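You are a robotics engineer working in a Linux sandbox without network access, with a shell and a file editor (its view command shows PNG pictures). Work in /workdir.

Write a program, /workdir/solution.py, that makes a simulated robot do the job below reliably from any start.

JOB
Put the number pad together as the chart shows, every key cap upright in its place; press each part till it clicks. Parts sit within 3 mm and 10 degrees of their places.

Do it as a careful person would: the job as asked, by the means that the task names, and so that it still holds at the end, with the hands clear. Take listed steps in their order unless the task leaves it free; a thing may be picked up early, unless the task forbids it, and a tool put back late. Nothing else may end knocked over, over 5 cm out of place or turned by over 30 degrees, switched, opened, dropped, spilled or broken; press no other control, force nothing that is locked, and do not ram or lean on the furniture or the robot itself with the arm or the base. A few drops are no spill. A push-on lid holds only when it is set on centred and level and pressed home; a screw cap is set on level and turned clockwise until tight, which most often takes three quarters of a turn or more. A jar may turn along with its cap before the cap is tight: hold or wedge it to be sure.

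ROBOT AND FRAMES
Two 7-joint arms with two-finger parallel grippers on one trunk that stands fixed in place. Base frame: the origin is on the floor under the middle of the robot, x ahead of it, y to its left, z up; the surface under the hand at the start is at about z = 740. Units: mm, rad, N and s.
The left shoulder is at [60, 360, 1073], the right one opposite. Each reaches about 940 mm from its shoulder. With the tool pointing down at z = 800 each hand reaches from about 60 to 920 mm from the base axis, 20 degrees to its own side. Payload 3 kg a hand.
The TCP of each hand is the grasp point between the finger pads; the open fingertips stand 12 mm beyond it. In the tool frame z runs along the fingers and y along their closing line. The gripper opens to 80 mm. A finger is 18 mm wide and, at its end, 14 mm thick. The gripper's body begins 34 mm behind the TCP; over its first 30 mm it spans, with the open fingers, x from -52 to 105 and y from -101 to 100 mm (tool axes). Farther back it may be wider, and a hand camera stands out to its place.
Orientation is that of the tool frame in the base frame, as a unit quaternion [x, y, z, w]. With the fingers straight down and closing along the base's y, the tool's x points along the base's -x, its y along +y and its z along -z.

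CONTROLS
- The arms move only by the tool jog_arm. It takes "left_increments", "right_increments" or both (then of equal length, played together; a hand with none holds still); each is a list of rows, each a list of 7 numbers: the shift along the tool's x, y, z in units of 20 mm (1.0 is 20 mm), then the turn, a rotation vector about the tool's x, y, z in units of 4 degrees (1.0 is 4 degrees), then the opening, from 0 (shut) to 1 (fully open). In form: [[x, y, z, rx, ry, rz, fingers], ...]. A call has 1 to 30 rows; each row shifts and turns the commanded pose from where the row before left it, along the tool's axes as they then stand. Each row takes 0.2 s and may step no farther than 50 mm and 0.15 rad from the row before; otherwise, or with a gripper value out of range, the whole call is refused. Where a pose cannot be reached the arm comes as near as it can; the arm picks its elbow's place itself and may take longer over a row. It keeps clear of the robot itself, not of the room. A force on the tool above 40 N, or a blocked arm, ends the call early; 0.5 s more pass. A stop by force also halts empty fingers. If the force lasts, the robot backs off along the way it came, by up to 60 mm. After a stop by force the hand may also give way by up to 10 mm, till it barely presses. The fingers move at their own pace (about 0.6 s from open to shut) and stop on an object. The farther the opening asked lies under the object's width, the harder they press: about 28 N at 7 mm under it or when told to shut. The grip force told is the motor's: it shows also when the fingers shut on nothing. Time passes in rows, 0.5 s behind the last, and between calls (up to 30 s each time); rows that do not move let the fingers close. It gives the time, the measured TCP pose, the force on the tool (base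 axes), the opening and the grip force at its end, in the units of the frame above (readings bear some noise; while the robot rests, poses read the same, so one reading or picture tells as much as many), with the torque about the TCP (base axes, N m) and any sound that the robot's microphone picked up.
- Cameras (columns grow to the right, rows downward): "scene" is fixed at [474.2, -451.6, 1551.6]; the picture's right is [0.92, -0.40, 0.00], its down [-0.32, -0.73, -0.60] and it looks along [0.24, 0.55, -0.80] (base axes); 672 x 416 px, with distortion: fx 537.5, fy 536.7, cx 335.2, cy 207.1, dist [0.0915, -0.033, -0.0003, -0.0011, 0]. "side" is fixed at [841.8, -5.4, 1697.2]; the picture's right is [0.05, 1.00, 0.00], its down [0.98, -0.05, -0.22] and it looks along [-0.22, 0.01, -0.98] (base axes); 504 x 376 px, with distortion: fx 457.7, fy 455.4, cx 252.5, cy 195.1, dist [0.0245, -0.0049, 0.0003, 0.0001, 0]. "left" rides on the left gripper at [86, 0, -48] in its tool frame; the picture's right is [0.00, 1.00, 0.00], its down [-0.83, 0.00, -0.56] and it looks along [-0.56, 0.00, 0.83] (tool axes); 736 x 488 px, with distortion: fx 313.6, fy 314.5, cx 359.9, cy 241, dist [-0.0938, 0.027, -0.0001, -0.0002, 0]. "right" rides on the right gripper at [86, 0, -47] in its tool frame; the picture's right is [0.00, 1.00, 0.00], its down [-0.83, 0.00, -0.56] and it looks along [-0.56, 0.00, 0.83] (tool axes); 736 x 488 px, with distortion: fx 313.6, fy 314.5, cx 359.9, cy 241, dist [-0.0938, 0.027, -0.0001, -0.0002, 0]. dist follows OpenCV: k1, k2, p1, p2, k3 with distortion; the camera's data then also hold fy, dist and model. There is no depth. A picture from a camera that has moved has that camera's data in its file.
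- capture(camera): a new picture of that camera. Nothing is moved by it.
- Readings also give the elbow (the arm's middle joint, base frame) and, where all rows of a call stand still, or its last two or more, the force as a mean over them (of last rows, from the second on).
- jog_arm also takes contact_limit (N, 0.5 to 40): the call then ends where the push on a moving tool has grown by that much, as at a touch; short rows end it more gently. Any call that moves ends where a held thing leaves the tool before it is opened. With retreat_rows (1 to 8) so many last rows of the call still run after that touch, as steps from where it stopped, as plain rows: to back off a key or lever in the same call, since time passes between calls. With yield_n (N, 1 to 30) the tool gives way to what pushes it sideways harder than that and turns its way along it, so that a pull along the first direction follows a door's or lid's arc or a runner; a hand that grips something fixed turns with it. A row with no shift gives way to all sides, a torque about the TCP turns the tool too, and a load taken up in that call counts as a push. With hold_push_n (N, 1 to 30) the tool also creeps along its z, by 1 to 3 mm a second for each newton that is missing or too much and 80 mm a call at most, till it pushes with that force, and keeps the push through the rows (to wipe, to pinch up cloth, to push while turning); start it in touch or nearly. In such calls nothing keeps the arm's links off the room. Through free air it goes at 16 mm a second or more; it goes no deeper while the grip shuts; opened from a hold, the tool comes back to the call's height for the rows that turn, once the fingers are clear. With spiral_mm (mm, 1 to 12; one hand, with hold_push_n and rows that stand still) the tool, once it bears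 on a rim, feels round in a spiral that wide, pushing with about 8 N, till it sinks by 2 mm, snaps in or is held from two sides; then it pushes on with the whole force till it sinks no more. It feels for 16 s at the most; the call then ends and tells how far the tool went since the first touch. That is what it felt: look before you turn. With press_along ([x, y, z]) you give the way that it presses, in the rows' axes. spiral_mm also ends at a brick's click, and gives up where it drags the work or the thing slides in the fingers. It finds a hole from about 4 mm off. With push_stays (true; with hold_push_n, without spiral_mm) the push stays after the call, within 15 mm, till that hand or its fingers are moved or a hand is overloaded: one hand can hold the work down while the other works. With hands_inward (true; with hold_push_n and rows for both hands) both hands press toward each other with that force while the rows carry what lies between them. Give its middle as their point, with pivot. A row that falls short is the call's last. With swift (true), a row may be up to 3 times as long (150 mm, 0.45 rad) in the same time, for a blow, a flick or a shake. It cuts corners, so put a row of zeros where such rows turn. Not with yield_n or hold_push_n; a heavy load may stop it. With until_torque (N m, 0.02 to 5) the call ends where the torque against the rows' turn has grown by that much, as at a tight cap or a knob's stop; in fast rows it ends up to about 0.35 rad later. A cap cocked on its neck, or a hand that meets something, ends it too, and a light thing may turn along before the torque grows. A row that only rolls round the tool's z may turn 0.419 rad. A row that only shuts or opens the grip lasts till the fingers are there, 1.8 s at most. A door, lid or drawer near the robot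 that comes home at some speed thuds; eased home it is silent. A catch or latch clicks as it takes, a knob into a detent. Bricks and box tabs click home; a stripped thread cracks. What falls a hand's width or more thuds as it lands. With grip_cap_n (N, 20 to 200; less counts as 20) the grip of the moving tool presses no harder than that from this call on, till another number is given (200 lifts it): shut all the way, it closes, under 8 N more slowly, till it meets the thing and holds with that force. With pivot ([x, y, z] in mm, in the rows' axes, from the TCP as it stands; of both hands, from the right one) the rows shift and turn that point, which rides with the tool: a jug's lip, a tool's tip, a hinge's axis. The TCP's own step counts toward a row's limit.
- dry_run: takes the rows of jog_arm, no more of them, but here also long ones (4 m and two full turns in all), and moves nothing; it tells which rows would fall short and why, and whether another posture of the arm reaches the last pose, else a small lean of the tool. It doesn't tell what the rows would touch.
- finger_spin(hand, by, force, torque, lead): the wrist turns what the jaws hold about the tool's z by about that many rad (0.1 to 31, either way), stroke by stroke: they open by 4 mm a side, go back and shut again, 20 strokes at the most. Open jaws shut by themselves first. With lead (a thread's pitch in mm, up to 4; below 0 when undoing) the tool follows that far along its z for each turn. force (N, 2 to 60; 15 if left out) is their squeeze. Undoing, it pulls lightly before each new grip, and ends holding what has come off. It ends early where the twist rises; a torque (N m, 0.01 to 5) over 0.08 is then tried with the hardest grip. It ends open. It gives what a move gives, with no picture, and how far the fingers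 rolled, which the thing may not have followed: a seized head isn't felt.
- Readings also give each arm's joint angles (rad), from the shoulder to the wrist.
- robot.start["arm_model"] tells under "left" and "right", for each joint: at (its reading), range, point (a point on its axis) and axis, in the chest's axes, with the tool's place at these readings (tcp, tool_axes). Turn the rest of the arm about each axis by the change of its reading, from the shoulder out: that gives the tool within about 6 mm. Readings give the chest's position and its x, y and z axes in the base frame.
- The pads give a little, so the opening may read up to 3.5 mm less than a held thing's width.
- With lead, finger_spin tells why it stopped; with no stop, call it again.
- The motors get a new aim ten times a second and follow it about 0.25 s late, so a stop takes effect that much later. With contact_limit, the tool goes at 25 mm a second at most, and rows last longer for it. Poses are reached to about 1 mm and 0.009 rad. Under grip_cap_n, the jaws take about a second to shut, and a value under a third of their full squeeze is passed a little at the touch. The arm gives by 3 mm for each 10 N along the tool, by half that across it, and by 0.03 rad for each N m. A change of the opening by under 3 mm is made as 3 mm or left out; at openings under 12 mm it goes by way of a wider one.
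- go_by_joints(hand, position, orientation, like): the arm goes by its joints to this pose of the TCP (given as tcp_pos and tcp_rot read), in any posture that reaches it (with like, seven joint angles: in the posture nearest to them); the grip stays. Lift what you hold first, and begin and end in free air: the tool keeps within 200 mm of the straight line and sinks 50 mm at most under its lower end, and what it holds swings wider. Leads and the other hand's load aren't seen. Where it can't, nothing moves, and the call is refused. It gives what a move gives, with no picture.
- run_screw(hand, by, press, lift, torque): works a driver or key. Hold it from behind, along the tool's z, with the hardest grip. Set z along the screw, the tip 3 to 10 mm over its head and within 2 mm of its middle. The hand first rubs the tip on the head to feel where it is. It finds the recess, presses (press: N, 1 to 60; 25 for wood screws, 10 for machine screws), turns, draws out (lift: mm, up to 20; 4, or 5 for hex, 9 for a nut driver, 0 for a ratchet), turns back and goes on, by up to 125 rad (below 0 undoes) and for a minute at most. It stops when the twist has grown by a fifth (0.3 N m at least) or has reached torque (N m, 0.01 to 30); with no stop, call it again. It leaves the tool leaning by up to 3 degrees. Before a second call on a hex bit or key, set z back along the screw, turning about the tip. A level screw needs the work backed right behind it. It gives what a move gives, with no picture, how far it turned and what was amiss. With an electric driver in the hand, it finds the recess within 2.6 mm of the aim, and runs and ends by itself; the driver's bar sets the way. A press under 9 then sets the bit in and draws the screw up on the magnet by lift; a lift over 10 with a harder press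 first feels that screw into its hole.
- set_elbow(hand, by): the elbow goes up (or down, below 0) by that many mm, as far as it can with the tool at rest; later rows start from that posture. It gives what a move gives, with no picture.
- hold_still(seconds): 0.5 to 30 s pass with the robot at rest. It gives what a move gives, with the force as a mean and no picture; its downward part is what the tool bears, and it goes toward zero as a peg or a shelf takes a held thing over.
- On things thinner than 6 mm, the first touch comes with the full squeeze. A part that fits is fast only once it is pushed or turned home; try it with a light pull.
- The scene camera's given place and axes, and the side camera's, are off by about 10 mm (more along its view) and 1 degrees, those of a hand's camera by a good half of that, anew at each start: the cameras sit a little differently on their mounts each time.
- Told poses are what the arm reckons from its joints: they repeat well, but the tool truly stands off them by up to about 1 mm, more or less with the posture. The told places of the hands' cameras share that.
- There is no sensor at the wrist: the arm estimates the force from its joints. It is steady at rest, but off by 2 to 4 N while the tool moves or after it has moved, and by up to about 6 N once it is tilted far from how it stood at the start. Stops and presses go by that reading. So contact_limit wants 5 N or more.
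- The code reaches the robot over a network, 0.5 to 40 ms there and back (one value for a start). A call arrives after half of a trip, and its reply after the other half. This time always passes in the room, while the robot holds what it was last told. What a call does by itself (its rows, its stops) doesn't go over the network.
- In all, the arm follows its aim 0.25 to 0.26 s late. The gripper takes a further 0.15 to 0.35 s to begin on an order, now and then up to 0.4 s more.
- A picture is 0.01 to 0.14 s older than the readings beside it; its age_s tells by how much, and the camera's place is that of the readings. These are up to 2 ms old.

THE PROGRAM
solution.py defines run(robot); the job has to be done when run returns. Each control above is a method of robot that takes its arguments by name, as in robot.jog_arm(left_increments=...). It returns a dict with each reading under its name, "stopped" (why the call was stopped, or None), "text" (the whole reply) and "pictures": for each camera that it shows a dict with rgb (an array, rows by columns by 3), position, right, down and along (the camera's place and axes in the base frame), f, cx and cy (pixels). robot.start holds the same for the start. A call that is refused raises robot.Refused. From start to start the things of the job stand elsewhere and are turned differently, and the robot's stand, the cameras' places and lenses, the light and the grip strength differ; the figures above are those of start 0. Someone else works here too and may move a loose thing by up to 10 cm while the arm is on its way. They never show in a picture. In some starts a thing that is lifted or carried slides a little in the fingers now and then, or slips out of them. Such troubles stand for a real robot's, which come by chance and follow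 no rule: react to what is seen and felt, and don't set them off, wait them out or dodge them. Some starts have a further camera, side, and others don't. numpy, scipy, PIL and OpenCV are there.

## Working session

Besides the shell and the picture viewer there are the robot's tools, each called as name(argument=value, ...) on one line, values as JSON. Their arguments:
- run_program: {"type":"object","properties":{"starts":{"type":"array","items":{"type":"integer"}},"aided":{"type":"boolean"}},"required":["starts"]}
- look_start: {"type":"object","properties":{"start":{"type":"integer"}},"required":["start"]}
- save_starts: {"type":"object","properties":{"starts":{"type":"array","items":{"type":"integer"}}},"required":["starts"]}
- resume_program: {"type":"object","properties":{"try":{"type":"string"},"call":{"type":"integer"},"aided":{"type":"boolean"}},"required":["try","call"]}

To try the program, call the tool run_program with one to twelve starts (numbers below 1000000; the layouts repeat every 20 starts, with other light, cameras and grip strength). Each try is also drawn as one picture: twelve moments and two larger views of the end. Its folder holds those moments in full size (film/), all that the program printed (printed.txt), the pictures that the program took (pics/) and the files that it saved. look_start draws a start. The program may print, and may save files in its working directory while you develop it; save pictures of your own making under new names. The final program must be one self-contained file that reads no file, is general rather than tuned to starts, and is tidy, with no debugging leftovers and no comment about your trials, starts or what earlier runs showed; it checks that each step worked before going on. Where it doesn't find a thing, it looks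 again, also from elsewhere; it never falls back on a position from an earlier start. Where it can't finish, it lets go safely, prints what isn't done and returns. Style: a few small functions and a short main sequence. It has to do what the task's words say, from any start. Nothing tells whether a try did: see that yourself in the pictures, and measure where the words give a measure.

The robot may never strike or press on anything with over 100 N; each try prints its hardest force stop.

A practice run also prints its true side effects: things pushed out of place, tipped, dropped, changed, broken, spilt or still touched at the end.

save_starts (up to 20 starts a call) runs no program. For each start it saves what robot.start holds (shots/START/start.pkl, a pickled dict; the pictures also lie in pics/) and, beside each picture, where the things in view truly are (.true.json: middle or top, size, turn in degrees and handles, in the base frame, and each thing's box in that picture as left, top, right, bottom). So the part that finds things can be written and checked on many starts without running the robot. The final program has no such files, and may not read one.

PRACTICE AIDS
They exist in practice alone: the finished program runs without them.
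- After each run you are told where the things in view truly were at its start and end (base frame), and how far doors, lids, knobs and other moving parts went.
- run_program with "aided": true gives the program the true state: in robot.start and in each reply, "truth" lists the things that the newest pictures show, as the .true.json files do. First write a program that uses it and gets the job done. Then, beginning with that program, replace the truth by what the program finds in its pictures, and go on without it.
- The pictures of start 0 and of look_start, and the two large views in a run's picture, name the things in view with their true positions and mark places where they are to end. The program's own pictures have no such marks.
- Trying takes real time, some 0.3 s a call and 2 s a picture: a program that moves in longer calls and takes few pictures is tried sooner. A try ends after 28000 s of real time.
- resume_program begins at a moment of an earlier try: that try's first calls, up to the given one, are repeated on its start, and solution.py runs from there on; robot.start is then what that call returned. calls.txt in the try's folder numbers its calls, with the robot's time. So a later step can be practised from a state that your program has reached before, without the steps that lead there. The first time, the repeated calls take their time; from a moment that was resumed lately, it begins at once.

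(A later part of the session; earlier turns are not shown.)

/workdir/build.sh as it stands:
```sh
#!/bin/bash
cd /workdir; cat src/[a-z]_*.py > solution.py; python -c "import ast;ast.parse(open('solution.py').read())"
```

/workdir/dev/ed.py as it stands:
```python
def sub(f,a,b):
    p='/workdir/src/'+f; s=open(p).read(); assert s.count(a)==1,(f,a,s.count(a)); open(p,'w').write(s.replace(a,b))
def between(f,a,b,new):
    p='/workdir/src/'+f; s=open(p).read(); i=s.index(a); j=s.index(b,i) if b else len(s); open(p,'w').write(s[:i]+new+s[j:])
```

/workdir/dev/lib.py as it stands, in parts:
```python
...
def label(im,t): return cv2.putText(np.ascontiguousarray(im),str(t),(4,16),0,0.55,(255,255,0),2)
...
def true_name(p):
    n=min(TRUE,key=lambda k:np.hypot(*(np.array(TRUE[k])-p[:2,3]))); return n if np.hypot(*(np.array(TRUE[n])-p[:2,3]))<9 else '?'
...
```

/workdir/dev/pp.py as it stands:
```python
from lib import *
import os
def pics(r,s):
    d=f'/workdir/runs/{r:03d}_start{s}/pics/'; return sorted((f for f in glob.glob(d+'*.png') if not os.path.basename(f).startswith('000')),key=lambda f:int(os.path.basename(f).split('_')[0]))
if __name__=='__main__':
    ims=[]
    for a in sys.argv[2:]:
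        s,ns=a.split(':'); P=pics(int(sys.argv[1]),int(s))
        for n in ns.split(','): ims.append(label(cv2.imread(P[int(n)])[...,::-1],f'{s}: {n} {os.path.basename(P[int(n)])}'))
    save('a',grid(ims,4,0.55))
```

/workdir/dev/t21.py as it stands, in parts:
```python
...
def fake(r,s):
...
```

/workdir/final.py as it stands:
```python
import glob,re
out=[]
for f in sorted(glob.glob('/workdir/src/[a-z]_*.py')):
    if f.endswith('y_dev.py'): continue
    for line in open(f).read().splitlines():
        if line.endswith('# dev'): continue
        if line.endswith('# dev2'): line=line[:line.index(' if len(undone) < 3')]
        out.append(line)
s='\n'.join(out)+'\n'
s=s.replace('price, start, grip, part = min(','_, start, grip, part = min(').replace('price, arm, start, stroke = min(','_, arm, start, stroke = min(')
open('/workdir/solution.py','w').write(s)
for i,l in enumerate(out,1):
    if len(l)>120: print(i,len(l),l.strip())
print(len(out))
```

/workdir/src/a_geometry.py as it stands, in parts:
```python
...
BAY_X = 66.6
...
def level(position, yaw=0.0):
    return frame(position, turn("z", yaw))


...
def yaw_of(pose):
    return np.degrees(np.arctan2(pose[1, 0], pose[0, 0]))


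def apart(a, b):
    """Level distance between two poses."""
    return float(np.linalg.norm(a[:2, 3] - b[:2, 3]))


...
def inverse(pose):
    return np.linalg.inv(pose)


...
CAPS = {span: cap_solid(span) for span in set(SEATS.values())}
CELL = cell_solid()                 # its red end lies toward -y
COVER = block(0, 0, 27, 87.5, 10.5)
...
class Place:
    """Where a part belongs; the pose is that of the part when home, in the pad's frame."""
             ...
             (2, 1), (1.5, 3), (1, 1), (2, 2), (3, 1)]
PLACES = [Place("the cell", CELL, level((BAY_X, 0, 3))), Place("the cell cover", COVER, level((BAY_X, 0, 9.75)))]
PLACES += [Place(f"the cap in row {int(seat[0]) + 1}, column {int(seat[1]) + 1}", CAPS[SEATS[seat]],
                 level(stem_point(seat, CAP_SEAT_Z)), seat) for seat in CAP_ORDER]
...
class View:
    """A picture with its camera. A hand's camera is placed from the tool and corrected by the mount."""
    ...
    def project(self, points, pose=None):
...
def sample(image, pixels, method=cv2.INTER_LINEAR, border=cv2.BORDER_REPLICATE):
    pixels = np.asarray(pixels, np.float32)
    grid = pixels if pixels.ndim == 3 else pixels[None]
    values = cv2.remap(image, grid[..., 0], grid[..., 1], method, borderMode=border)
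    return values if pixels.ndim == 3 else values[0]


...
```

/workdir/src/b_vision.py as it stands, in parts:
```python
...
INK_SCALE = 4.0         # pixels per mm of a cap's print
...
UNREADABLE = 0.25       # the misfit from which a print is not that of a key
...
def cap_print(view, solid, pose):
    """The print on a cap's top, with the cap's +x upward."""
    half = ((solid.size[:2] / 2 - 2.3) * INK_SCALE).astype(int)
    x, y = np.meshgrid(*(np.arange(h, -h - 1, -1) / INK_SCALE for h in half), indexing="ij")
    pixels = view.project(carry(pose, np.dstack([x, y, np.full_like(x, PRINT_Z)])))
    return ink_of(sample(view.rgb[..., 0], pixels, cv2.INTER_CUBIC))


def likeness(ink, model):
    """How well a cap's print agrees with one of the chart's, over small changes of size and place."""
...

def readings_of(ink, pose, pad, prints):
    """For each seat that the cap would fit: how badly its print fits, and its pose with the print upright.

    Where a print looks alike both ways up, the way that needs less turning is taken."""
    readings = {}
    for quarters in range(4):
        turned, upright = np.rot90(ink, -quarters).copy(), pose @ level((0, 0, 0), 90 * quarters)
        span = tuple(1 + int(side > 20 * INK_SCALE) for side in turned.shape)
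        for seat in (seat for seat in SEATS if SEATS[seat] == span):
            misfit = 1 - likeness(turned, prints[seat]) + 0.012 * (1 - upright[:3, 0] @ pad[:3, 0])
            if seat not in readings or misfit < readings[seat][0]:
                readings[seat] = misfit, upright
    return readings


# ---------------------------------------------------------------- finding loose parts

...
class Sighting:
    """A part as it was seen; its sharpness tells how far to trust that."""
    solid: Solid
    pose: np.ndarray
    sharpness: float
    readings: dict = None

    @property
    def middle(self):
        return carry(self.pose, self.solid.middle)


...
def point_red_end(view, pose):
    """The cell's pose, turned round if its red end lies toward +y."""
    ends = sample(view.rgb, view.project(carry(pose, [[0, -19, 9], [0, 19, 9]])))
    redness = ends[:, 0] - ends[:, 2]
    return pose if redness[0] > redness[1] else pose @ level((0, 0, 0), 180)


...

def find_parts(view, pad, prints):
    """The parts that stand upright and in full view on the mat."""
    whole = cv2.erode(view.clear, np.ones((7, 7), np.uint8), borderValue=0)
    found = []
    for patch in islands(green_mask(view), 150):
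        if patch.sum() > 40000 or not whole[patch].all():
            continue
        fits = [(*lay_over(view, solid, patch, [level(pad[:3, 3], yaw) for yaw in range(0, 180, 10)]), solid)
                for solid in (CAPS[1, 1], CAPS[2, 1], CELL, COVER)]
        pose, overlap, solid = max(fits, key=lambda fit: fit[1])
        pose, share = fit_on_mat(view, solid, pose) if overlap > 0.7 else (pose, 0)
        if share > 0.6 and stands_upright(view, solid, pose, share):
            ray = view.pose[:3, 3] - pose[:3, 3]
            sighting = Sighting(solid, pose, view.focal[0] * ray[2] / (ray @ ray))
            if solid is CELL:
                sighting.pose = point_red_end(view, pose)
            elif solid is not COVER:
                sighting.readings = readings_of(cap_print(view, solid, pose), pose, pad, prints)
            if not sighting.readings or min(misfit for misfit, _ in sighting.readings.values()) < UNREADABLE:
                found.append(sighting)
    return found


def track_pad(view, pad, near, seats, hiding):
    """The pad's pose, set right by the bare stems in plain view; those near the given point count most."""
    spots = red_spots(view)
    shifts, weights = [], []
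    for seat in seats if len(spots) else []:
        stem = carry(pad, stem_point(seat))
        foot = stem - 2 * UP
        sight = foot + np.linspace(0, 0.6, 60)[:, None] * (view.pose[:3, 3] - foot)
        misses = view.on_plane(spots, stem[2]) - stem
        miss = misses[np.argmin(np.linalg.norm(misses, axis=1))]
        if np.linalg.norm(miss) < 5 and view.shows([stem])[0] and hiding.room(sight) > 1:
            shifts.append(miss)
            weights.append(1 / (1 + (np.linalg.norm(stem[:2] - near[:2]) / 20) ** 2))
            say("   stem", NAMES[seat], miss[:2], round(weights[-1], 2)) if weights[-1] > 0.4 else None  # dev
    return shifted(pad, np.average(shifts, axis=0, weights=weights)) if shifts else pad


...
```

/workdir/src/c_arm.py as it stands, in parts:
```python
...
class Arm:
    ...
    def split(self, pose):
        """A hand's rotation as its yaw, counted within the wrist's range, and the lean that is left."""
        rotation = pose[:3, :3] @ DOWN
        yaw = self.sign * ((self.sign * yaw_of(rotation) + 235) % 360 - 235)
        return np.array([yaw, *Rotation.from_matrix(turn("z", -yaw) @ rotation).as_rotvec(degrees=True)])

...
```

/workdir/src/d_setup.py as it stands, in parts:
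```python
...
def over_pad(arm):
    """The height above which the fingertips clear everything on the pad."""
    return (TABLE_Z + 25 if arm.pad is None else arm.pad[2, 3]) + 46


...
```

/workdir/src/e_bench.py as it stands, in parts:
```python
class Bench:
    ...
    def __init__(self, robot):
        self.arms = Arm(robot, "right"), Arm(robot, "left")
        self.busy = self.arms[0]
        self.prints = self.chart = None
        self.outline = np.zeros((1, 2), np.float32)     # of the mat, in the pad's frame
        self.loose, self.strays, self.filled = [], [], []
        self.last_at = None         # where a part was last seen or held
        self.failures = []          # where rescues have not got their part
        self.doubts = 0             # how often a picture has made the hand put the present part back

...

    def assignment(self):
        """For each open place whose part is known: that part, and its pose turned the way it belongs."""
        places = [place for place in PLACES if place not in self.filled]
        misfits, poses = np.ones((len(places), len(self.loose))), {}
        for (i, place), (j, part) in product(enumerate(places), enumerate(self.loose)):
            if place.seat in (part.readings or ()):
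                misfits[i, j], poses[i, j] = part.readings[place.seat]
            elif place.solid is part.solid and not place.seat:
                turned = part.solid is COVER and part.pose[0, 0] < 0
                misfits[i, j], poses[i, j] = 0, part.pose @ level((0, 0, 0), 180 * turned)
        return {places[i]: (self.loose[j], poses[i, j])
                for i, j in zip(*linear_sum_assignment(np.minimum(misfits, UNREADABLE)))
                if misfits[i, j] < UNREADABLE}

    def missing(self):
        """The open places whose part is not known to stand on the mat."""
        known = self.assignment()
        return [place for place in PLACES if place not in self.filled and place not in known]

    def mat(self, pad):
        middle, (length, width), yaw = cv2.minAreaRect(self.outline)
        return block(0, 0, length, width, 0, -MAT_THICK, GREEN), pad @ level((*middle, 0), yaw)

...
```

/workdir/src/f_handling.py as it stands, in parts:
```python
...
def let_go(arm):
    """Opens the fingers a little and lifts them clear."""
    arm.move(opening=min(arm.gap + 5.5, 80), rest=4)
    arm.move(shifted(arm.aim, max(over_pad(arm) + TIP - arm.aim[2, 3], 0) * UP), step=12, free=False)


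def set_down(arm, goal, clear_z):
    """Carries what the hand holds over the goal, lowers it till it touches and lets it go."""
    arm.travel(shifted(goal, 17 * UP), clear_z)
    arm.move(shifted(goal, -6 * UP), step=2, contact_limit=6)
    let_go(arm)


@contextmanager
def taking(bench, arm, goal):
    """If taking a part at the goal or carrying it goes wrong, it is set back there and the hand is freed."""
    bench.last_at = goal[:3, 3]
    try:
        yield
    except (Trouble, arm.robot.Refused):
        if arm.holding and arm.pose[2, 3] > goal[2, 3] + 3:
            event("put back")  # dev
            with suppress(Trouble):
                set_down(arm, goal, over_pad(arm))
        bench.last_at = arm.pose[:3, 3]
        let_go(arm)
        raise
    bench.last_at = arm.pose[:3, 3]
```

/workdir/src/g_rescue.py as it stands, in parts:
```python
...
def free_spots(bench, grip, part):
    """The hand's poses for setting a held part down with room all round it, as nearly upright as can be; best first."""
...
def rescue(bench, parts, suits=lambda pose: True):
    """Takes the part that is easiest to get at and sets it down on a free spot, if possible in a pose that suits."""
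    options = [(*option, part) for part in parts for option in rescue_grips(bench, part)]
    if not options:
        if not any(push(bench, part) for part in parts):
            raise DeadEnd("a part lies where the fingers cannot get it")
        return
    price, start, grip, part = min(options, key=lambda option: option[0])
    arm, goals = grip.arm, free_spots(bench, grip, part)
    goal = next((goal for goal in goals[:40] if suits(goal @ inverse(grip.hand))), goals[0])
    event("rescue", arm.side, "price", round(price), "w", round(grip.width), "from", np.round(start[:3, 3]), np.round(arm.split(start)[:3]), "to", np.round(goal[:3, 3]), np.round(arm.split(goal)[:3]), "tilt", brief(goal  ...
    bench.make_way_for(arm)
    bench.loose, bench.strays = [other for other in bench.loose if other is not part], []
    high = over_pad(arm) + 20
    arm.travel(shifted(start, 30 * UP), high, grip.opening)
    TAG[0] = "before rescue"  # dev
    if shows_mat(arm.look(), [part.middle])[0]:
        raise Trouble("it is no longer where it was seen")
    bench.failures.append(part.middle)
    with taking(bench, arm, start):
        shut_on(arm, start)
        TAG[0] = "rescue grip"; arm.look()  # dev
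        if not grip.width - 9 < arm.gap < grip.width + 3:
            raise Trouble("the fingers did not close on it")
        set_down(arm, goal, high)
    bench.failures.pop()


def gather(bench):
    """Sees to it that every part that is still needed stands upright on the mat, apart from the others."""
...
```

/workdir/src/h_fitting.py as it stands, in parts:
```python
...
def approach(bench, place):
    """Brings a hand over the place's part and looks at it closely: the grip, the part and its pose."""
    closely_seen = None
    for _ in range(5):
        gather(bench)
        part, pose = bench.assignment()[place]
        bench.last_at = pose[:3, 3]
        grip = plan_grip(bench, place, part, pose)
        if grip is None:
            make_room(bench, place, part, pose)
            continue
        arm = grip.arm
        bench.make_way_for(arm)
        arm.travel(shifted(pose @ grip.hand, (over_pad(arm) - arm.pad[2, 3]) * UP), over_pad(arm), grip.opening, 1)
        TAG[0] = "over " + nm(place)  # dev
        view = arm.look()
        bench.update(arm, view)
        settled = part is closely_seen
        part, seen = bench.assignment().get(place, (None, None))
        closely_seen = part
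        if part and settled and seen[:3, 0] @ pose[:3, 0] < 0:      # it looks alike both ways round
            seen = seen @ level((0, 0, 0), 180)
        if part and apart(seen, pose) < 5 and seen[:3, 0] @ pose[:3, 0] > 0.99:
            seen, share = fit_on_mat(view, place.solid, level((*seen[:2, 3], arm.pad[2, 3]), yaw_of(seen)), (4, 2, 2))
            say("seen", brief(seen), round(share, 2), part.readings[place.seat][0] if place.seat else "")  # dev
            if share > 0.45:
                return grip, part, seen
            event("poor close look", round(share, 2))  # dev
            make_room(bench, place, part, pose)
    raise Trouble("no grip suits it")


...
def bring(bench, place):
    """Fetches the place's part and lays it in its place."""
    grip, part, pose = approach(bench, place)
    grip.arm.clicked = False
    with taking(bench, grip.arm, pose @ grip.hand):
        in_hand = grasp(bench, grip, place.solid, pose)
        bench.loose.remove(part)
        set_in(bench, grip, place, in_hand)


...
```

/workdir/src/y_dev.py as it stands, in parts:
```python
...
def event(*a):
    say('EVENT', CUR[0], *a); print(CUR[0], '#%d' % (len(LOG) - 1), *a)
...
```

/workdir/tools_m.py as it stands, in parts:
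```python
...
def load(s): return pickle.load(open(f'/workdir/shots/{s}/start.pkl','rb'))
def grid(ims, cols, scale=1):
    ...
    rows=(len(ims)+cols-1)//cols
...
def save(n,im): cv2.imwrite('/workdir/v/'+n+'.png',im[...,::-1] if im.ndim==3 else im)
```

View /workdir/v/a.png

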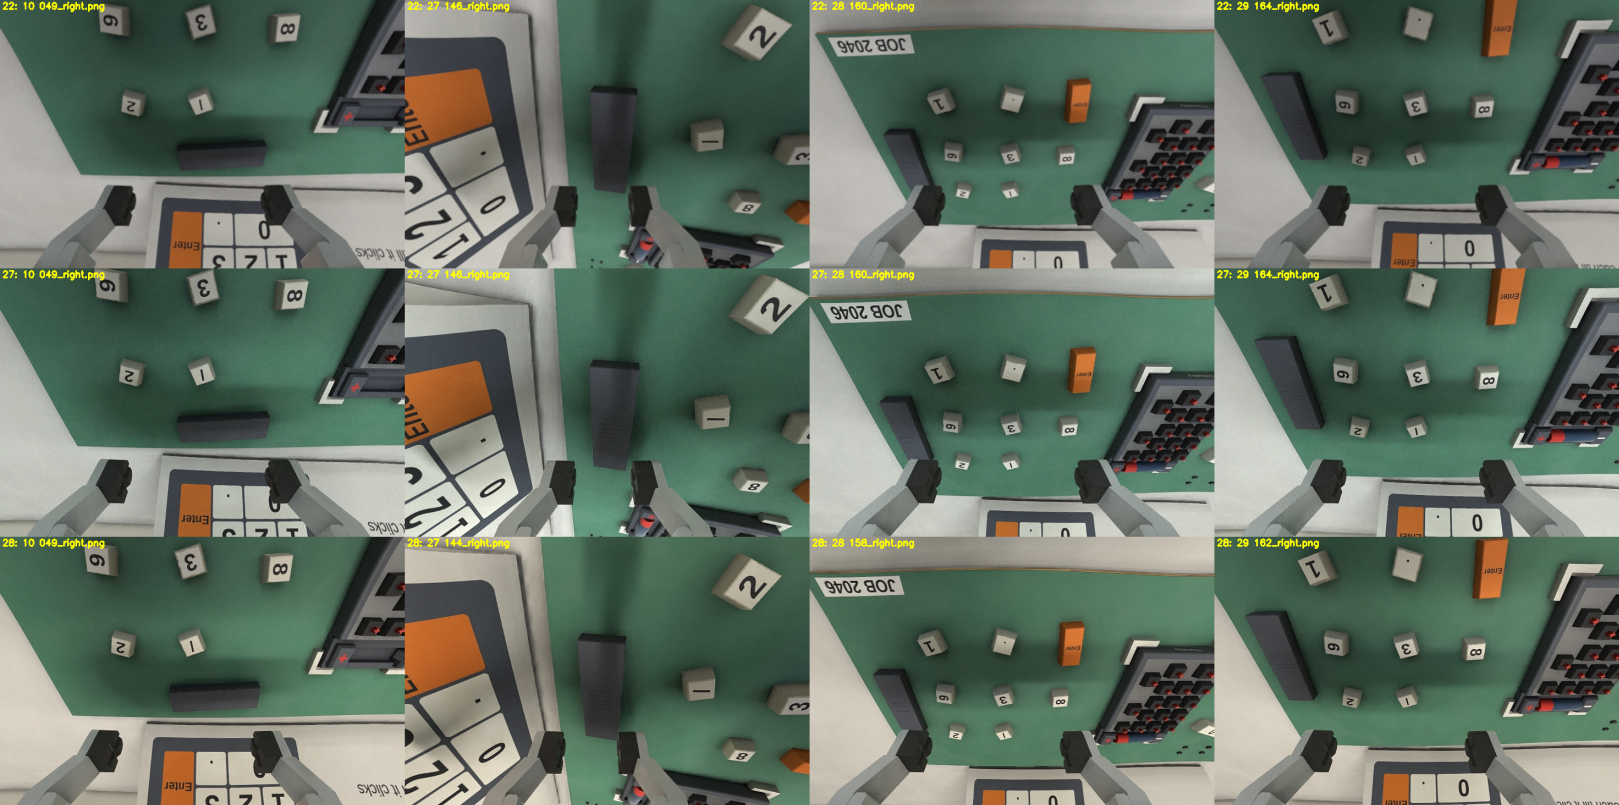

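```bash
cd /workdir/dev; cat > fin2.py <<'E'
from pp import *
import json
r=int(sys.argv[1]); ims=[]
for s in map(int,sys.argv[2:]):
    best=None
    for f in pics(r,s)[-3:]:
        j=json.load(open(f[:-4]+'.json')); j=j.get('camera',j); j['rgb']=cv2.imread(f)[...,::-1]; v=View(j)
        score=-abs(v.pose[1,3]-5)+v.pose[2,3]
        if best is None or score>best[0]: best=score,v
    v=best[1]; x,y=np.meshgrid(np.arange(92,-62,-.4),np.arange(56,-56,-.4),indexing='ij')
    im=sample(v.rgb,v.project(np.dstack([x+731,y+5,0*x+782])))
    ims.append(label(np.clip(im*200/np.percentile(im,95),0,255).astype(np.uint8),s))
save('a',grid(ims,min(6,len(ims)),0.9))
E
python fin2.py 33 19 20 21 22 23 24 25 26 27 28
python - <<'E'
from ed import *
between('b_vision.py','def readings_of(','# ---------------------------------------------------------------- finding loose','')
sub('b_vision.py','''    readings: dict = None
''','''    readings: list = ()
''')
sub('b_vision.py','''def find_parts(view, pad, prints):''','''def readings_of(view, solid, pose, prints):
    """The places that a part may belong in, each with a misfit and with the part's pose turned the way it belongs."""
    if solid is CELL:
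        return [(CELL_PLACE, 0.0, point_red_end(view, pose))]
    if solid is COVER:
        return [(COVER_PLACE, 0.0, pose @ level((0, 0, 0), yaw)) for yaw in (0, 180)]
    ink, readings = cap_print(view, solid, pose), []
    for quarters in range(4):
        turned, upright = np.rot90(ink, -quarters).copy(), pose @ level((0, 0, 0), 90 * quarters)
        span = tuple(1 + int(side > 20 * INK_SCALE) for side in turned.shape)
        readings += [(place, 1 - likeness(turned, prints[place.seat]), upright)
                     for place in PLACES if place.solid is CAPS[span]]
    return [(place, misfit, upright) for place, misfit, upright in readings if misfit < UNREADABLE]


def find_parts(view, pad, prints):''')
between('b_vision.py','''            sighting = Sighting(solid, pose, view.focal''','''def track_pad''','''            found.append(Sighting(solid, pose, view.focal[0] * ray[2] / (ray @ ray),
                                  readings_of(view, solid, pose, prints)))
    return [sighting for sighting in found if sighting.readings]


''')
sub('a_geometry.py','''PLACES = [Place("the cell", CELL, level((BAY_X, 0, 3))), Place("the cell cover", COVER, level((BAY_X, 0, 9.75)))]
''','''CELL_PLACE = Place("the cell", CELL, level((BAY_X, 0, 3)))
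COVER_PLACE = Place("the cell cover", COVER, level((BAY_X, 0, 9.75)))
PLACES = [CELL_PLACE, COVER_PLACE]
''')
sub('e_bench.py','''        self.last_at = None ''','''        self.turns = dict.fromkeys(PLACES, 0.0)         # how far each part is thought to be turned from its place
        self.last_at = None ''')
between('e_bench.py','''    def assignment(self):''','''    def missing(self):''','''    def assignment(self):
        """For each open place whose part is known: that part, and its pose turned the way it belongs.

        A part that looks alike both ways round is taken to lie as it was last thought to."""
        places = [place for place in PLACES if place not in self.filled]
        misfits, poses = np.full((len(places), len(self.loose)), UNREADABLE), {}
        for (i, place), (j, part) in product(enumerate(places), enumerate(self.loose)):
            expected = (self.busy.pad @ level((0, 0, 0), self.turns[place]))[:3, 0]
            for misfit, pose in (reading[1:] for reading in part.readings if reading[0] is place):
                misfit += 0.012 * (1 - pose[:3, 0] @ expected)
                if misfit < misfits[i, j]:
                    misfits[i, j], poses[i, j] = misfit, pose
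        return {places[i]: (self.loose[j], poses[i, j])
                for i, j in zip(*linear_sum_assignment(misfits)) if (i, j) in poses}

    def note_turns(self):
        for place, (_, pose) in self.assignment().items():
            self.turns[place] = yaw_of(inverse(self.busy.pad) @ pose)

''')
sub('e_bench.py','''    def mat(self, pad):''','''    def owners(self, part):
        """The places that a part may belong in."""
        return ([place for place, (known, _) in self.assignment().items() if known is part]
                or [place for place in self.missing() if place.solid is part.solid])

    def mat(self, pad):''')
between('f_handling.py','''def taking(''',None,'''def taking(bench, arm, goal, places):
    """Keeps track of the part, that of one of the places, which the hand takes at the goal.

    If taking or carrying it goes wrong, it is set back there and the hand is freed."""
    try:
        yield
    except (Trouble, arm.robot.Refused):
        if arm.holding and arm.pose[2, 3] > goal[2, 3] + 3:
            event("put back")  # dev
            with suppress(Trouble):
                set_down(arm, goal, over_pad(arm))
        let_go(arm)
        raise
    finally:
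        bench.last_at = arm.pose[:3, 3]
        for place in places:
            bench.turns[place] += arm.split(arm.pose)[0] - arm.split(goal)[0]
''')
sub('g_rescue.py','''    arm, goals = grip.arm, free_spots(bench, grip, part)
''','''    arm, goals, places = grip.arm, free_spots(bench, grip, part), bench.owners(part)
''')
sub('g_rescue.py','with taking(bench, arm, start):','with taking(bench, arm, start, places):')
sub('h_fitting.py','with taking(bench, grip.arm, pose @ grip.hand):','with taking(bench, grip.arm, pose @ grip.hand, [place]):')
sub('h_fitting.py','''    closely_seen = None
    for _ in range(5):
        gather(bench)
''','''    for _ in range(5):
        gather(bench)
        bench.note_turns()
''')
between('h_fitting.py','''        settled = part is closely_seen''','''        if part and apart(seen, pose) < 5''','''        part, seen = bench.assignment().get(place, (None, None))
''')
sub('h_fitting.py',''', part.readings[place.seat][0] if place.seat else "")  # dev''',''', "turn", round(bench.turns[place]))  # dev''')
E
cat > t51.py <<'E'
from t21 import *
for r,s in [(27,11),(27,12),(27,13),(27,14),(27,15),(27,16),(26,8),(26,9),(26,10),(24,4),(24,5),(24,6),(17,1),(17,3),(17,7),(28,17),(28,18)]:
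    b,L=fake(r,s); b.note_turns(); A=b.assignment()
    print(r,s,len(A),[(nm(p),true_name(pose),round(yaw_of(pose))) for p,(part,pose) in A.items() if (p.seat and true_name(pose)!=nm(p)) or abs(yaw_of(pose))>40],end='; ')
E
python t51.py; tail -5 ../src/f_handling.py; grep -n "readings" ../src/*.py | cut -c1-140
```

```text
27 11 19 [('8', '8', 96), ('6', '6', 80)]; 27 12 19 [('8', '8', 96), ('6', '6', 80)]; 27 13 19 [('8', '8', 96), ('6', '6', 80)]; 27 14 19 [('8', '8', 96), ('6', '6', 80)]; 27 15 19 [('8', '8', 96), ('6', '6', 80)]; 27 16 19 [('8', '8', 96), ('6', '6', 80)]; 26 8 19 [('8', '8', 96), ('6', '6', 80)]; 26 9 19 [('+', '?', 22), ('8', '8', 96), ('6', '6', 80)]; 26 10 19 [('8', '8', 96), ('6', '6', 80)]; 24 4 19 [('8', '8', 96), ('6', '6', 80)]; 24 5 19 [('8', '8', 96), ('6', '6', 80)]; 24 6 19 [('8', '8', 96), ('6', '6', 80)]; 17 1 19 [('8', '8', 96), ('6', '6', 80)]; 17 3 19 [('8', '8', 96), ('6', '6', 80)]; 17 7 19 [('8', '8', 96), ('6', '6', 80)]; 28 17 19 [('8', '8', 96), ('6', '6', 80)]; 28 18 19 [('8', '8', 96), ('6', '6', 80)];         raise
    finally:
        bench.last_at = arm.pose[:3, 3]
        for place in places:
            bench.turns[place] += arm.split(arm.pose)[0] - arm.split(goal)[0]
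../src/b_vision.py:217:    readings: list = ()
../src/b_vision.py:287:def readings_of(view, solid, pose, prints):
../src/b_vision.py:293:    ink, readings = cap_print(view, solid, pose), []
../src/b_vision.py:297:        readings += [(place, 1 - likeness(turned, prints[place.seat]), upright)
../src/b_vision.py:299:    return [(place, misfit, upright) for place, misfit, upright in readings if misfit < UNREADABLE]
../src/b_vision.py:316:                                  readings_of(view, solid, pose, prints)))
../src/b_vision.py:317:    return [sighting for sighting in found if sighting.readings]
../src/e_bench.py:67:            for misfit, pose in (reading[1:] for reading in part.readings if reading[0] is place):
```

View /workdir/v/a.png

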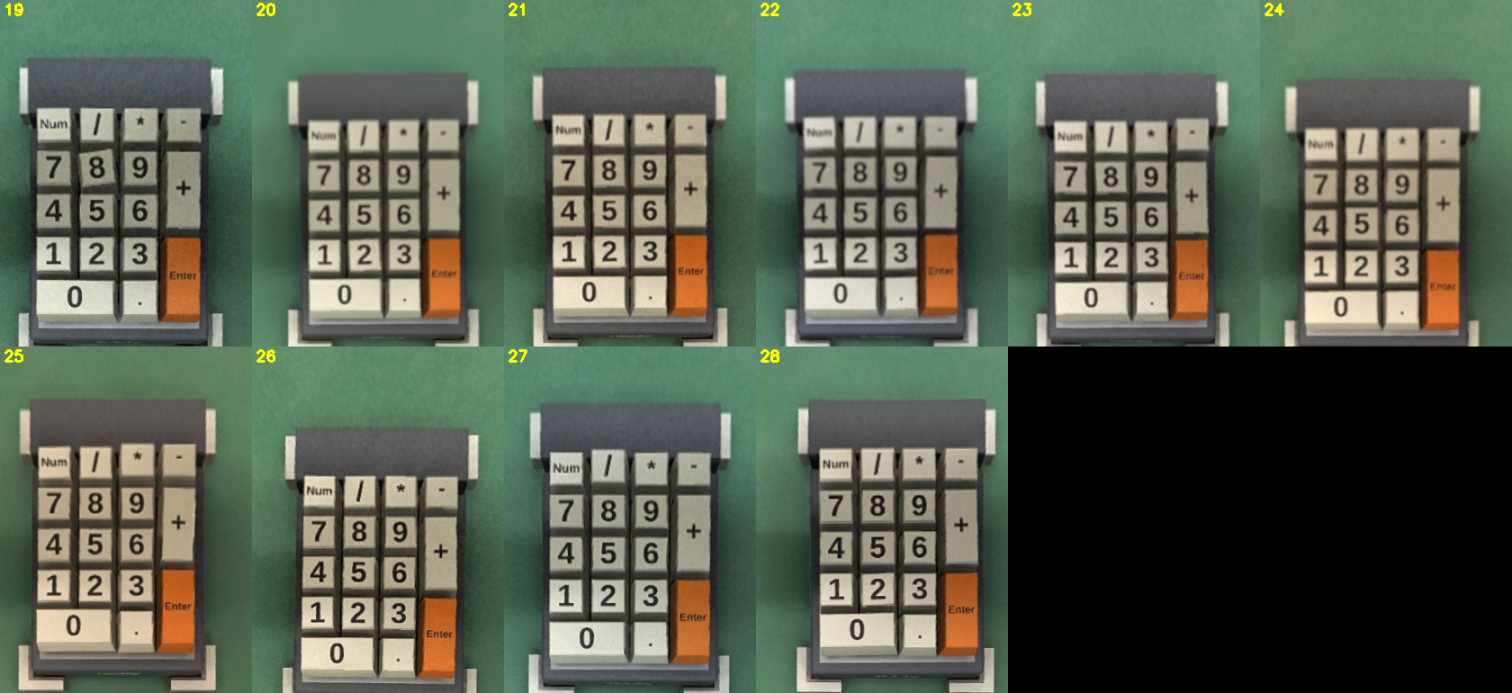

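```bash
cd /workdir; ./build.sh; cat >> solution.py <<'E'
def dev_setup(robot):
    random = np.random.default_rng(int(abs(robot.start["left_tcp_pos"][0] * 10 + robot.start["right_tcp_pos"][1] * 70)))
    for name in ("/", "9", "0", "+", "8"):
        DROPS[name] = [[*random.normal(size=2) * 10, *random.normal(size=2) * [5, 3], 0]]
E
```

```text
(no output)
```

run_program(starts=[22,27,28])

```text
start 22: the program ran to its end; ended at 1927 s after 1394 calls; force stops 0; side effects: none; picture: runs/034_start22/film.png
truly, at the start (base frame, mm): penlight cell middle [849.0, 135.0, 757.0], turned -90.0 degrees; cell cover middle [849.0, -135.0, 755.0], turned -86.0 degrees; key cap middle [672.0, 168.0, 755.0], turned -92.0 degrees; key cap middle [789.0, -157.0, 755.0], turned -68.0 degrees; key cap middle [674.0, 222.0, 755.0], turned -68.0 degrees; key cap middle [787.0, 226.0, 755.0], turned -85.0 degrees; key cap middle [728.0, 113.0, 755.0], turned -89.0 degrees; key cap middle [733.0, -100.0, 755.0], turned 6.0 degrees; key cap middle [673.0, 110.0, 755.0], turned -101.0 degrees; key cap middle [729.0, 227.0, 755.0], turned -82.0 degrees; key cap middle [730.0, 169.0, 755.0], turned -112.0 degrees; key cap middle [729.0, -216.0, 755.0], turned -10.0 degrees; key cap middle [673.0, -216.0, 755.0], turned -75.0 degrees; key cap middle [790.0, -215.0, 755.0], turned -108.0 degrees; key cap middle [731.0, -157.0, 755.0], turned -74.0 degrees; wide key cap middle [790.0, 111.0, 755.0], turned -109.0 degrees
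truly, at the end (base frame, mm): penlight cell middle [798.0, 4.0, 760.0], turned -90.0 degrees; cell cover middle [798.0, 4.0, 765.0], turned -90.0 degrees; key cap middle [769.0, 33.0, 776.0], turned -90.0 degrees; key cap middle [769.0, 14.0, 776.0], turned -91.0 degrees; key cap middle [769.0, -5.0, 776.0], turned -90.0 degrees; key cap middle [769.0, -24.0, 776.0], turned -90.0 degrees; key cap middle [750.0, 33.0, 776.0], turned -89.0 degrees; key cap middle [750.0, 14.0, 776.0], turned -90.0 degrees; key cap middle [750.0, -5.0, 776.0], turned -90.0 degrees; key cap middle [731.0, 33.0, 776.0], turned -90.0 degrees; key cap middle [731.0, 14.0, 776.0], turned -90.0 degrees; key cap middle [731.0, -5.0, 776.0], turned -90.0 degrees; key cap middle [712.0, 33.0, 776.0], turned -90.0 degrees; key cap middle [712.0, 14.0, 776.0], turned -90.0 degrees; key cap middle [712.0, -5.0, 776.0], turned -90.0 degrees; wide key cap middle [693.0, 24.0, 777.0], turned -90.0 degrees
6 rescue right price 76 w 26 from [ 847. -126.  769.] [ 94. -10.   0.] to [ 725. -267.  769.] [-0.  0.  0.] tilt 0.05
/ #50 drop [  7.   2. -13.  -4.   0.]
/ #50 TROUBLE dropped on purpose
/ #66 locate at [775.  16.] 0 [ 779.75   14.05  778.58 -166.7   103.43] 1.04
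/ #66 rescue left price 120 w 21 from [779.  19. 793.] [-92.  15. -25.] to [676. 154. 767.] [-105.   -0.   40.] tilt 37.16
/ #68 TROUBLE the fingers did not close on it
/ #84 locate at [779.  19.] 0 [781.03  11.09 778.77  -1.03  96.86] 1.04
/ #84 rescue left price 138 w 12 from [783.  16. 793.] [-185.   -0.   35.] to [662. 174. 771.] [-45.   0.   0.] tilt 90.01
/ #100 locate at [661. 174.] 0 [672.85 168.76 759.45  38.12  99.01] 0.93
/ #100 rescue left price 31 w 16 from [668. 164. 766.] [ 44.  -0. -15.] to [676. 163. 771.] [-120.   -0.   45.] tilt 39.01
9 #112 drop [-8. -2. -2. -1.  0.]
9 #112 TROUBLE dropped on purpose
9 #128 locate at [741.  -8.] 0 [719.86 -26.78 764.73  89.87   3.01] 0.13
9 #134 locate at [635.  -8.] 0 [612.9   57.48 751.79  78.22 111.88] 0.21
9 #140 locate at [ 741. -114.] 0 [ 680.97 -100.22  769.6  -175.73  130.46] 0.17
9 #146 locate at [741.  98.] 0 [677.85  95.48 761.16 144.44 178.8 ] 1.01
9 #146 rescue left price 127 w 16 from [675.  97. 767.] [-36.   0. -25.] to [666. 132. 771.] [-105.    0.   45.] tilt 109.25
9 #162 locate at [666. 132.] 0 [667.68 135.43 759.08 165.01  98.94] 0.95
9 #162 rescue left price 30 w 16 from [669. 142. 766.] [-105.    0.  -15.] to [666. 154. 771.] [-120.   -0.   45.] tilt 38.94
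0 #182 drop [-2. -3.  2. -4.  0.]
0 #182 TROUBLE dropped on purpose
+ #205 drop [16. 11.  5. -5.  0.]
+ #205 TROUBLE dropped on purpose
+ #221 locate at [748. -14.] 1 [734.81 -12.87 780.29  74.29  93.14] 0.66
+ #221 rescue right price 74 w 12 from [732.  -4. 796.] [73. -0. 10.] to [669. -97. 796.] [45. 40.  0.] tilt 50.0
+ #237 locate at [670. -97.] 1 [ 664.32  -85.48  758.24 -149.59   98.48] 0.83
+ #237 rescue right price 36 w 37 from [661. -80. 765.] [-60.   0. -15.] to [ 666. -145.  770.] [120.   0.  45.] tilt 38.48
8 #249 drop [-19. -14.   4.  -0.   0.]
8 #249 TROUBLE dropped on purpose
8 #265 locate at [731.  -0.] 0 [690.99  16.05 780.91 -92.49   7.76] 0.16
8 #271 locate at [626.  -0.] 0 [601.36  72.89 752.16 176.94 148.14] 0.2
8 #277 locate at [ 731. -106.] 0 [701.75 -86.66 758.07  70.14  98.16] 0.87
8 #277 rescue left price 48 w 16 from [703. -81. 764.] [-104.   -0.   -5.] to [718. 155. 771.] [-120.   -0.   45.] tilt 48.16
The number pad is together.
end 1927.3

start 27: the program ran to its end; ended at 1610 s after 1185 calls; force stops 0; side effects: none; picture: runs/034_start27/film.png
truly, at the start (base frame, mm): penlight cell middle [849.0, 135.0, 757.0], turned -90.0 degrees; cell cover middle [849.0, -135.0, 755.0], turned -86.0 degrees; key cap middle [672.0, 168.0, 755.0], turned -92.0 degrees; key cap middle [789.0, -157.0, 755.0], turned -68.0 degrees; key cap middle [674.0, 222.0, 755.0], turned -68.0 degrees; key cap middle [787.0, 226.0, 755.0], turned -85.0 degrees; key cap middle [728.0, 113.0, 755.0], turned -89.0 degrees; key cap middle [733.0, -100.0, 755.0], turned 6.0 degrees; key cap middle [673.0, 110.0, 755.0], turned -101.0 degrees; key cap middle [729.0, 227.0, 755.0], turned -82.0 degrees; key cap middle [730.0, 169.0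, 755.0], turned -112.0 degrees; key cap middle [729.0, -216.0, 755.0], turned -10.0 degrees; key cap middle [673.0, -216.0, 755.0], turned -75.0 degrees; key cap middle [790.0, -215.0, 755.0], turned -108.0 degrees; key cap middle [731.0, -157.0, 755.0], turned -74.0 degrees; wide key cap middle [790.0, 111.0, 755.0], turned -109.0 degrees
truly, at the end (base frame, mm): penlight cell middle [798.0, 4.0, 760.0], turned -90.0 degrees; cell cover middle [798.0, 4.0, 765.0], turned -90.0 degrees; key cap middle [769.0, 33.0, 776.0], turned -90.0 degrees; key cap middle [769.0, 14.0, 776.0], turned -90.0 degrees; key cap middle [769.0, -5.0, 776.0], turned -91.0 degrees; key cap middle [769.0, -24.0, 776.0], turned -90.0 degrees; key cap middle [750.0, 33.0, 776.0], turned -89.0 degrees; key cap middle [750.0, 14.0, 776.0], turned -90.0 degrees; key cap middle [750.0, -5.0, 776.0], turned -90.0 degrees; key cap middle [731.0, 33.0, 776.0], turned -90.0 degrees; key cap middle [731.0, 14.0, 776.0], turned -89.0 degrees; key cap middle [731.0, -5.0, 776.0], turned -90.0 degrees; key cap middle [712.0, 33.0, 776.0], turned -90.0 degrees; key cap middle [712.0, 14.0, 776.0], turned -90.0 degrees; key cap middle [712.0, -5.0, 776.0], turned -89.0 degrees; wide key cap middle [693.0, 24.0, 777.0], turned -90.0 degrees
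cell #22 detour
cell cover #26 rescue right price 65 w 26 from [ 847. -126.  769.] [ 94. -10.   0.] to [ 755. -267.  769.] [-0.  0.  0.] tilt 0.05
/ #50 drop [16.  7.  1. -4.  0.]
/ #50 detour
/ #50 not there [ 0.39  1.41  0.31  0.4  -0.2   1.36 -1.09]
/ #50 not there [ 0.35  1.4   0.43  0.42 -0.32  1.37 -1.06]
/ #50 put back
/ #50 TROUBLE the right hand did not get to [783.  20. 831.]
9 #66 drop [ 5.  1. -2.  5.  0.]
9 #66 TROUBLE dropped on purpose
9 #82 locate at [754.  -4.] 0 [708.63 -59.49 760.23 -76.25 175.95] 1.04
9 #82 rescue right price 131 w 17 from [709. -62. 766.] [104.  -0. -20.] to [ 674. -263.  770.] [105.  -0.  45.] tilt 112.82
9 #98 locate at [ 674. -264.] 0 [ 674.13 -263.9   758.49 -163.83   98.64] 0.99
9 #98 rescue right price 30 w 16 from [ 676. -270.  765.] [106.  -0. -15.] to [ 684. -266.  770.] [135.  -0.  45.] tilt 38.64
0 #118 drop [-9. -6.  2.  2.  0.]
0 #118 TROUBLE dropped on purpose
0 #134 locate at [682.  17.] 2 [618.71  28.83 758.86   7.4   92.48] 0.33
0 #140 locate at [576.  17.] 2 [553.77 -36.51 739.97 126.62   0.8 ] 0.59
0 #140 rescue right price 11 w 16 from [554. -36. 754.] [37.  0.  0.] to [ 676. -265.  764.] [15.  0.  0.] tilt 0.8
+ #172 drop [-18. -11.  11.  -2.   0.]
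+ #172 TROUBLE dropped on purpose
+ #188 locate at [714. -36.] 1 [741.1  -84.7  758.21  11.09  97.84] 0.92
+ #188 locate at [714. -36.] 0 [770.76 -23.14 780.33 177.5    4.84] 0.12
+ #188 rescue right price 35 w 37 from [742. -91. 765.] [101.   0. -15.] to [ 746. -134.  770.] [105.  -0.  45.] tilt 37.84
8 #200 drop [ 16. -36.   5.  -1.   0.]
8 #200 TROUBLE dropped on purpose
8 #216 locate at [766. -21.] 0 [766.07 -22.48 781.25  91.46   0.33] 0.68
8 #216 rescue right price 12 w 16 from [766. -23. 796.] [91.  0.  0.] to [ 736. -106.  765.] [45.  0.  0.] tilt 0.33
The number pad is together.
end 1609.6

start 28: the program ran to its end; ended at 1729 s after 1267 calls; force stops 0; side effects: none; picture: runs/034_start28/film.png
truly, at the start (base frame, mm): penlight cell middle [849.0, 135.0, 757.0], turned -90.0 degrees; cell cover middle [849.0, -135.0, 755.0], turned -86.0 degrees; key cap middle [672.0, 168.0, 755.0], turned -92.0 degrees; key cap middle [789.0, -157.0, 755.0], turned -68.0 degrees; key cap middle [674.0, 222.0, 755.0], turned -68.0 degrees; key cap middle [787.0, 226.0, 755.0], turned -85.0 degrees; key cap middle [728.0, 113.0, 755.0], turned -89.0 degrees; key cap middle [733.0, -100.0, 755.0], turned 6.0 degrees; key cap middle [673.0, 110.0, 755.0], turned -101.0 degrees; key cap middle [729.0, 227.0, 755.0], turned -82.0 degrees; key cap middle [730.0, 169.0, 755.0], turned -112.0 degrees; key cap middle [729.0, -216.0, 755.0], turned -10.0 degrees; key cap middle [673.0, -216.0, 755.0], turned -75.0 degrees; key cap middle [790.0, -215.0, 755.0], turned -108.0 degrees; key cap middle [731.0, -157.0, 755.0], turned -74.0 degrees; wide key cap middle [790.0, 111.0, 755.0], turned -109.0 degrees
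truly, at the end (base frame, mm): penlight cell middle [798.0, 5.0, 760.0], turned -90.0 degrees; cell cover middle [798.0, 5.0, 765.0], turned -90.0 degrees; key cap middle [769.0, 33.0, 776.0], turned -90.0 degrees; key cap middle [769.0, 14.0, 776.0], turned -90.0 degrees; key cap middle [769.0, -5.0, 776.0], turned -91.0 degrees; key cap middle [769.0, -24.0, 776.0], turned -90.0 degrees; key cap middle [750.0, 33.0, 776.0], turned -90.0 degrees; key cap middle [750.0, 14.0, 776.0], turned -90.0 degrees; key cap middle [750.0, -5.0, 776.0], turned -90.0 degrees; key cap middle [731.0, 33.0, 776.0], turned -90.0 degrees; key cap middle [731.0, 14.0, 776.0], turned -89.0 degrees; key cap middle [731.0, -5.0, 776.0], turned -88.0 degrees; key cap middle [712.0, 33.0, 776.0], turned -90.0 degrees; key cap middle [712.0, 14.0, 776.0], turned -90.0 degrees; key cap middle [712.0, -5.0, 776.0], turned -90.0 degrees; wide key cap middle [693.0, 24.0, 776.0], turned -90.0 degrees
cell #22 detour
cell cover #26 rescue right price 80 w 26 from [ 847. -126.  768.] [ 94. -10.  -0.] to [ 755. -267.  768.] [-0.  0.  0.] tilt 0.05
/ #50 drop [-7.  4.  8.  1.  0.]
/ #50 TROUBLE dropped on purpose
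/ #66 locate at [762.  16.] 0 [721.    23.81 778.95 175.82 144.9 ] 1.18
/ #66 rescue left price 162 w 20 from [724.  22. 788.] [-195.    0.   -5.] to [665. 164. 770.] [-120.   -0.   45.] tilt 100.98
/ #82 locate at [664. 164.] 0 [666.37 167.32 758.15 132.09  98.87] 1.03
/ #82 rescue left price 31 w 16 from [671. 172. 765.] [-138.   -0.  -15.] to [665. 164. 770.] [-120.   -0.   45.] tilt 38.87
9 #94 drop [ -3. -14.   5.   3.   0.]
9 #94 TROUBLE dropped on purpose
9 #110 locate at [745. -18.] 0 [744.36 -59.79 758.14 -86.65  98.75] 0.9
9 #110 rescue right price 56 w 18 from [745. -56. 766.] [-75.   0. -15.] to [ 675. -261.  769.] [105.  -0.  45.] tilt 38.81
0 #130 drop [ 4.  4. -7. -1.  0.]
0 #130 TROUBLE dropped on purpose
0 #146 locate at [697.  28.] 2 [689.37  60.28 758.8  179.24  28.86] 1.01
0 #146 rescue left price 15 w 16 from [689.  65. 769.] [-91.  -0. -15.] to [695. 115. 764.] [-60.  -0.  10.] tilt 3.85
+ #178 drop [  4. -16.   2.   2.   0.]
+ #178 TROUBLE dropped on purpose
+ #194 locate at [734. -39.] 1 [726.51 -87.71 759.85 173.32 176.1 ] 1.11
+ #194 rescue right price 130 w 37 from [726. -90. 765.] [ 83.   0. -20.] to [ 725. -144.  769.] [120.   0.  45.] tilt 111.11
+ #210 locate at [ 725. -144.] 1 [ 725.41 -144.05  758.19 -150.42   99.  ] 1.07
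+ #210 rescue right price 35 w 37 from [ 729. -150.  765.] [120.  -0. -15.] to [ 726. -144.  769.] [120.   0.  45.] tilt 39.0
8 #222 drop [ 5. -3.  3. -6.  0.]
8 #222 TROUBLE dropped on purpose
8 #238 locate at [755.  12.] 0 [691.7   16.23 780.42  88.99   4.15] 0.2
8 #244 locate at [650.  12.] 0 [624.57  30.49 757.88 135.13  99.41] 0.89
8 #244 rescue right price 50 w 16 from [628.  26. 764.] [129.   0.  -5.] to [ 667. -136.  769.] [105.  -0.  45.] tilt 49.41
The number pad is together.
end 1729.0
```

```bash
cd /workdir; cp -r src bak/src_035; python final.py; python - <<'E'
import ast,builtins,runpy
s=open('/workdir/solution.py').read(); t=ast.parse(s); runpy.run_path('/workdir/solution.py')
defs={n.name for n in ast.walk(t) if isinstance(n,(ast.FunctionDef,ast.ClassDef))}
stores={n.id for n in ast.walk(t) if isinstance(n,ast.Name) and isinstance(n.ctx,ast.Store)}|{n.arg for n in ast.walk(t) if isinstance(n,ast.arg)}|{(a.asname or a.name) for n in ast.walk(t) if isinstance(n,(ast.Import,ast.ImportFrom)) for a in n.names}|{n.name for n in ast.walk(t) if isinstance(n,ast.ExceptHandler)}
loads={n.id for n in ast.walk(t) if isinstance(n,ast.Name) and isinstance(n.ctx,ast.Load)}; attrs={n.attr for n in ast.walk(t) if isinstance(n,ast.Attribute) and isinstance(n.ctx,ast.Load)}
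print('undefined',loads-defs-stores-set(dir(builtins)),'unused',(defs|stores)-loads-attrs)
for f in ast.walk(t):
    if isinstance(f,ast.FunctionDef):
        st={n.id for n in ast.walk(f) if isinstance(n,ast.Name) and isinstance(n.ctx,ast.Store)}|{a.arg for a in f.args.args}; ld={n.id for n in ast.walk(f) if isinstance(n,ast.Name) and isinstance(n.ctx,ast.Load)}
        if st-ld-{'_','self'}: print(f.name,st-ld-{'_','self'})
E
grep -n "dev\b\|say(\|event(\|TAG\|LOG\|open(\|pickle" solution.py; grep -c "" solution.py; cp solution.py bak/final_035.py; md5sum solution.py
```

```text
1823
undefined set() unused {None, '_'}
1823
ee5c49c405af61c3158438ba79cfba96  solution.py
```

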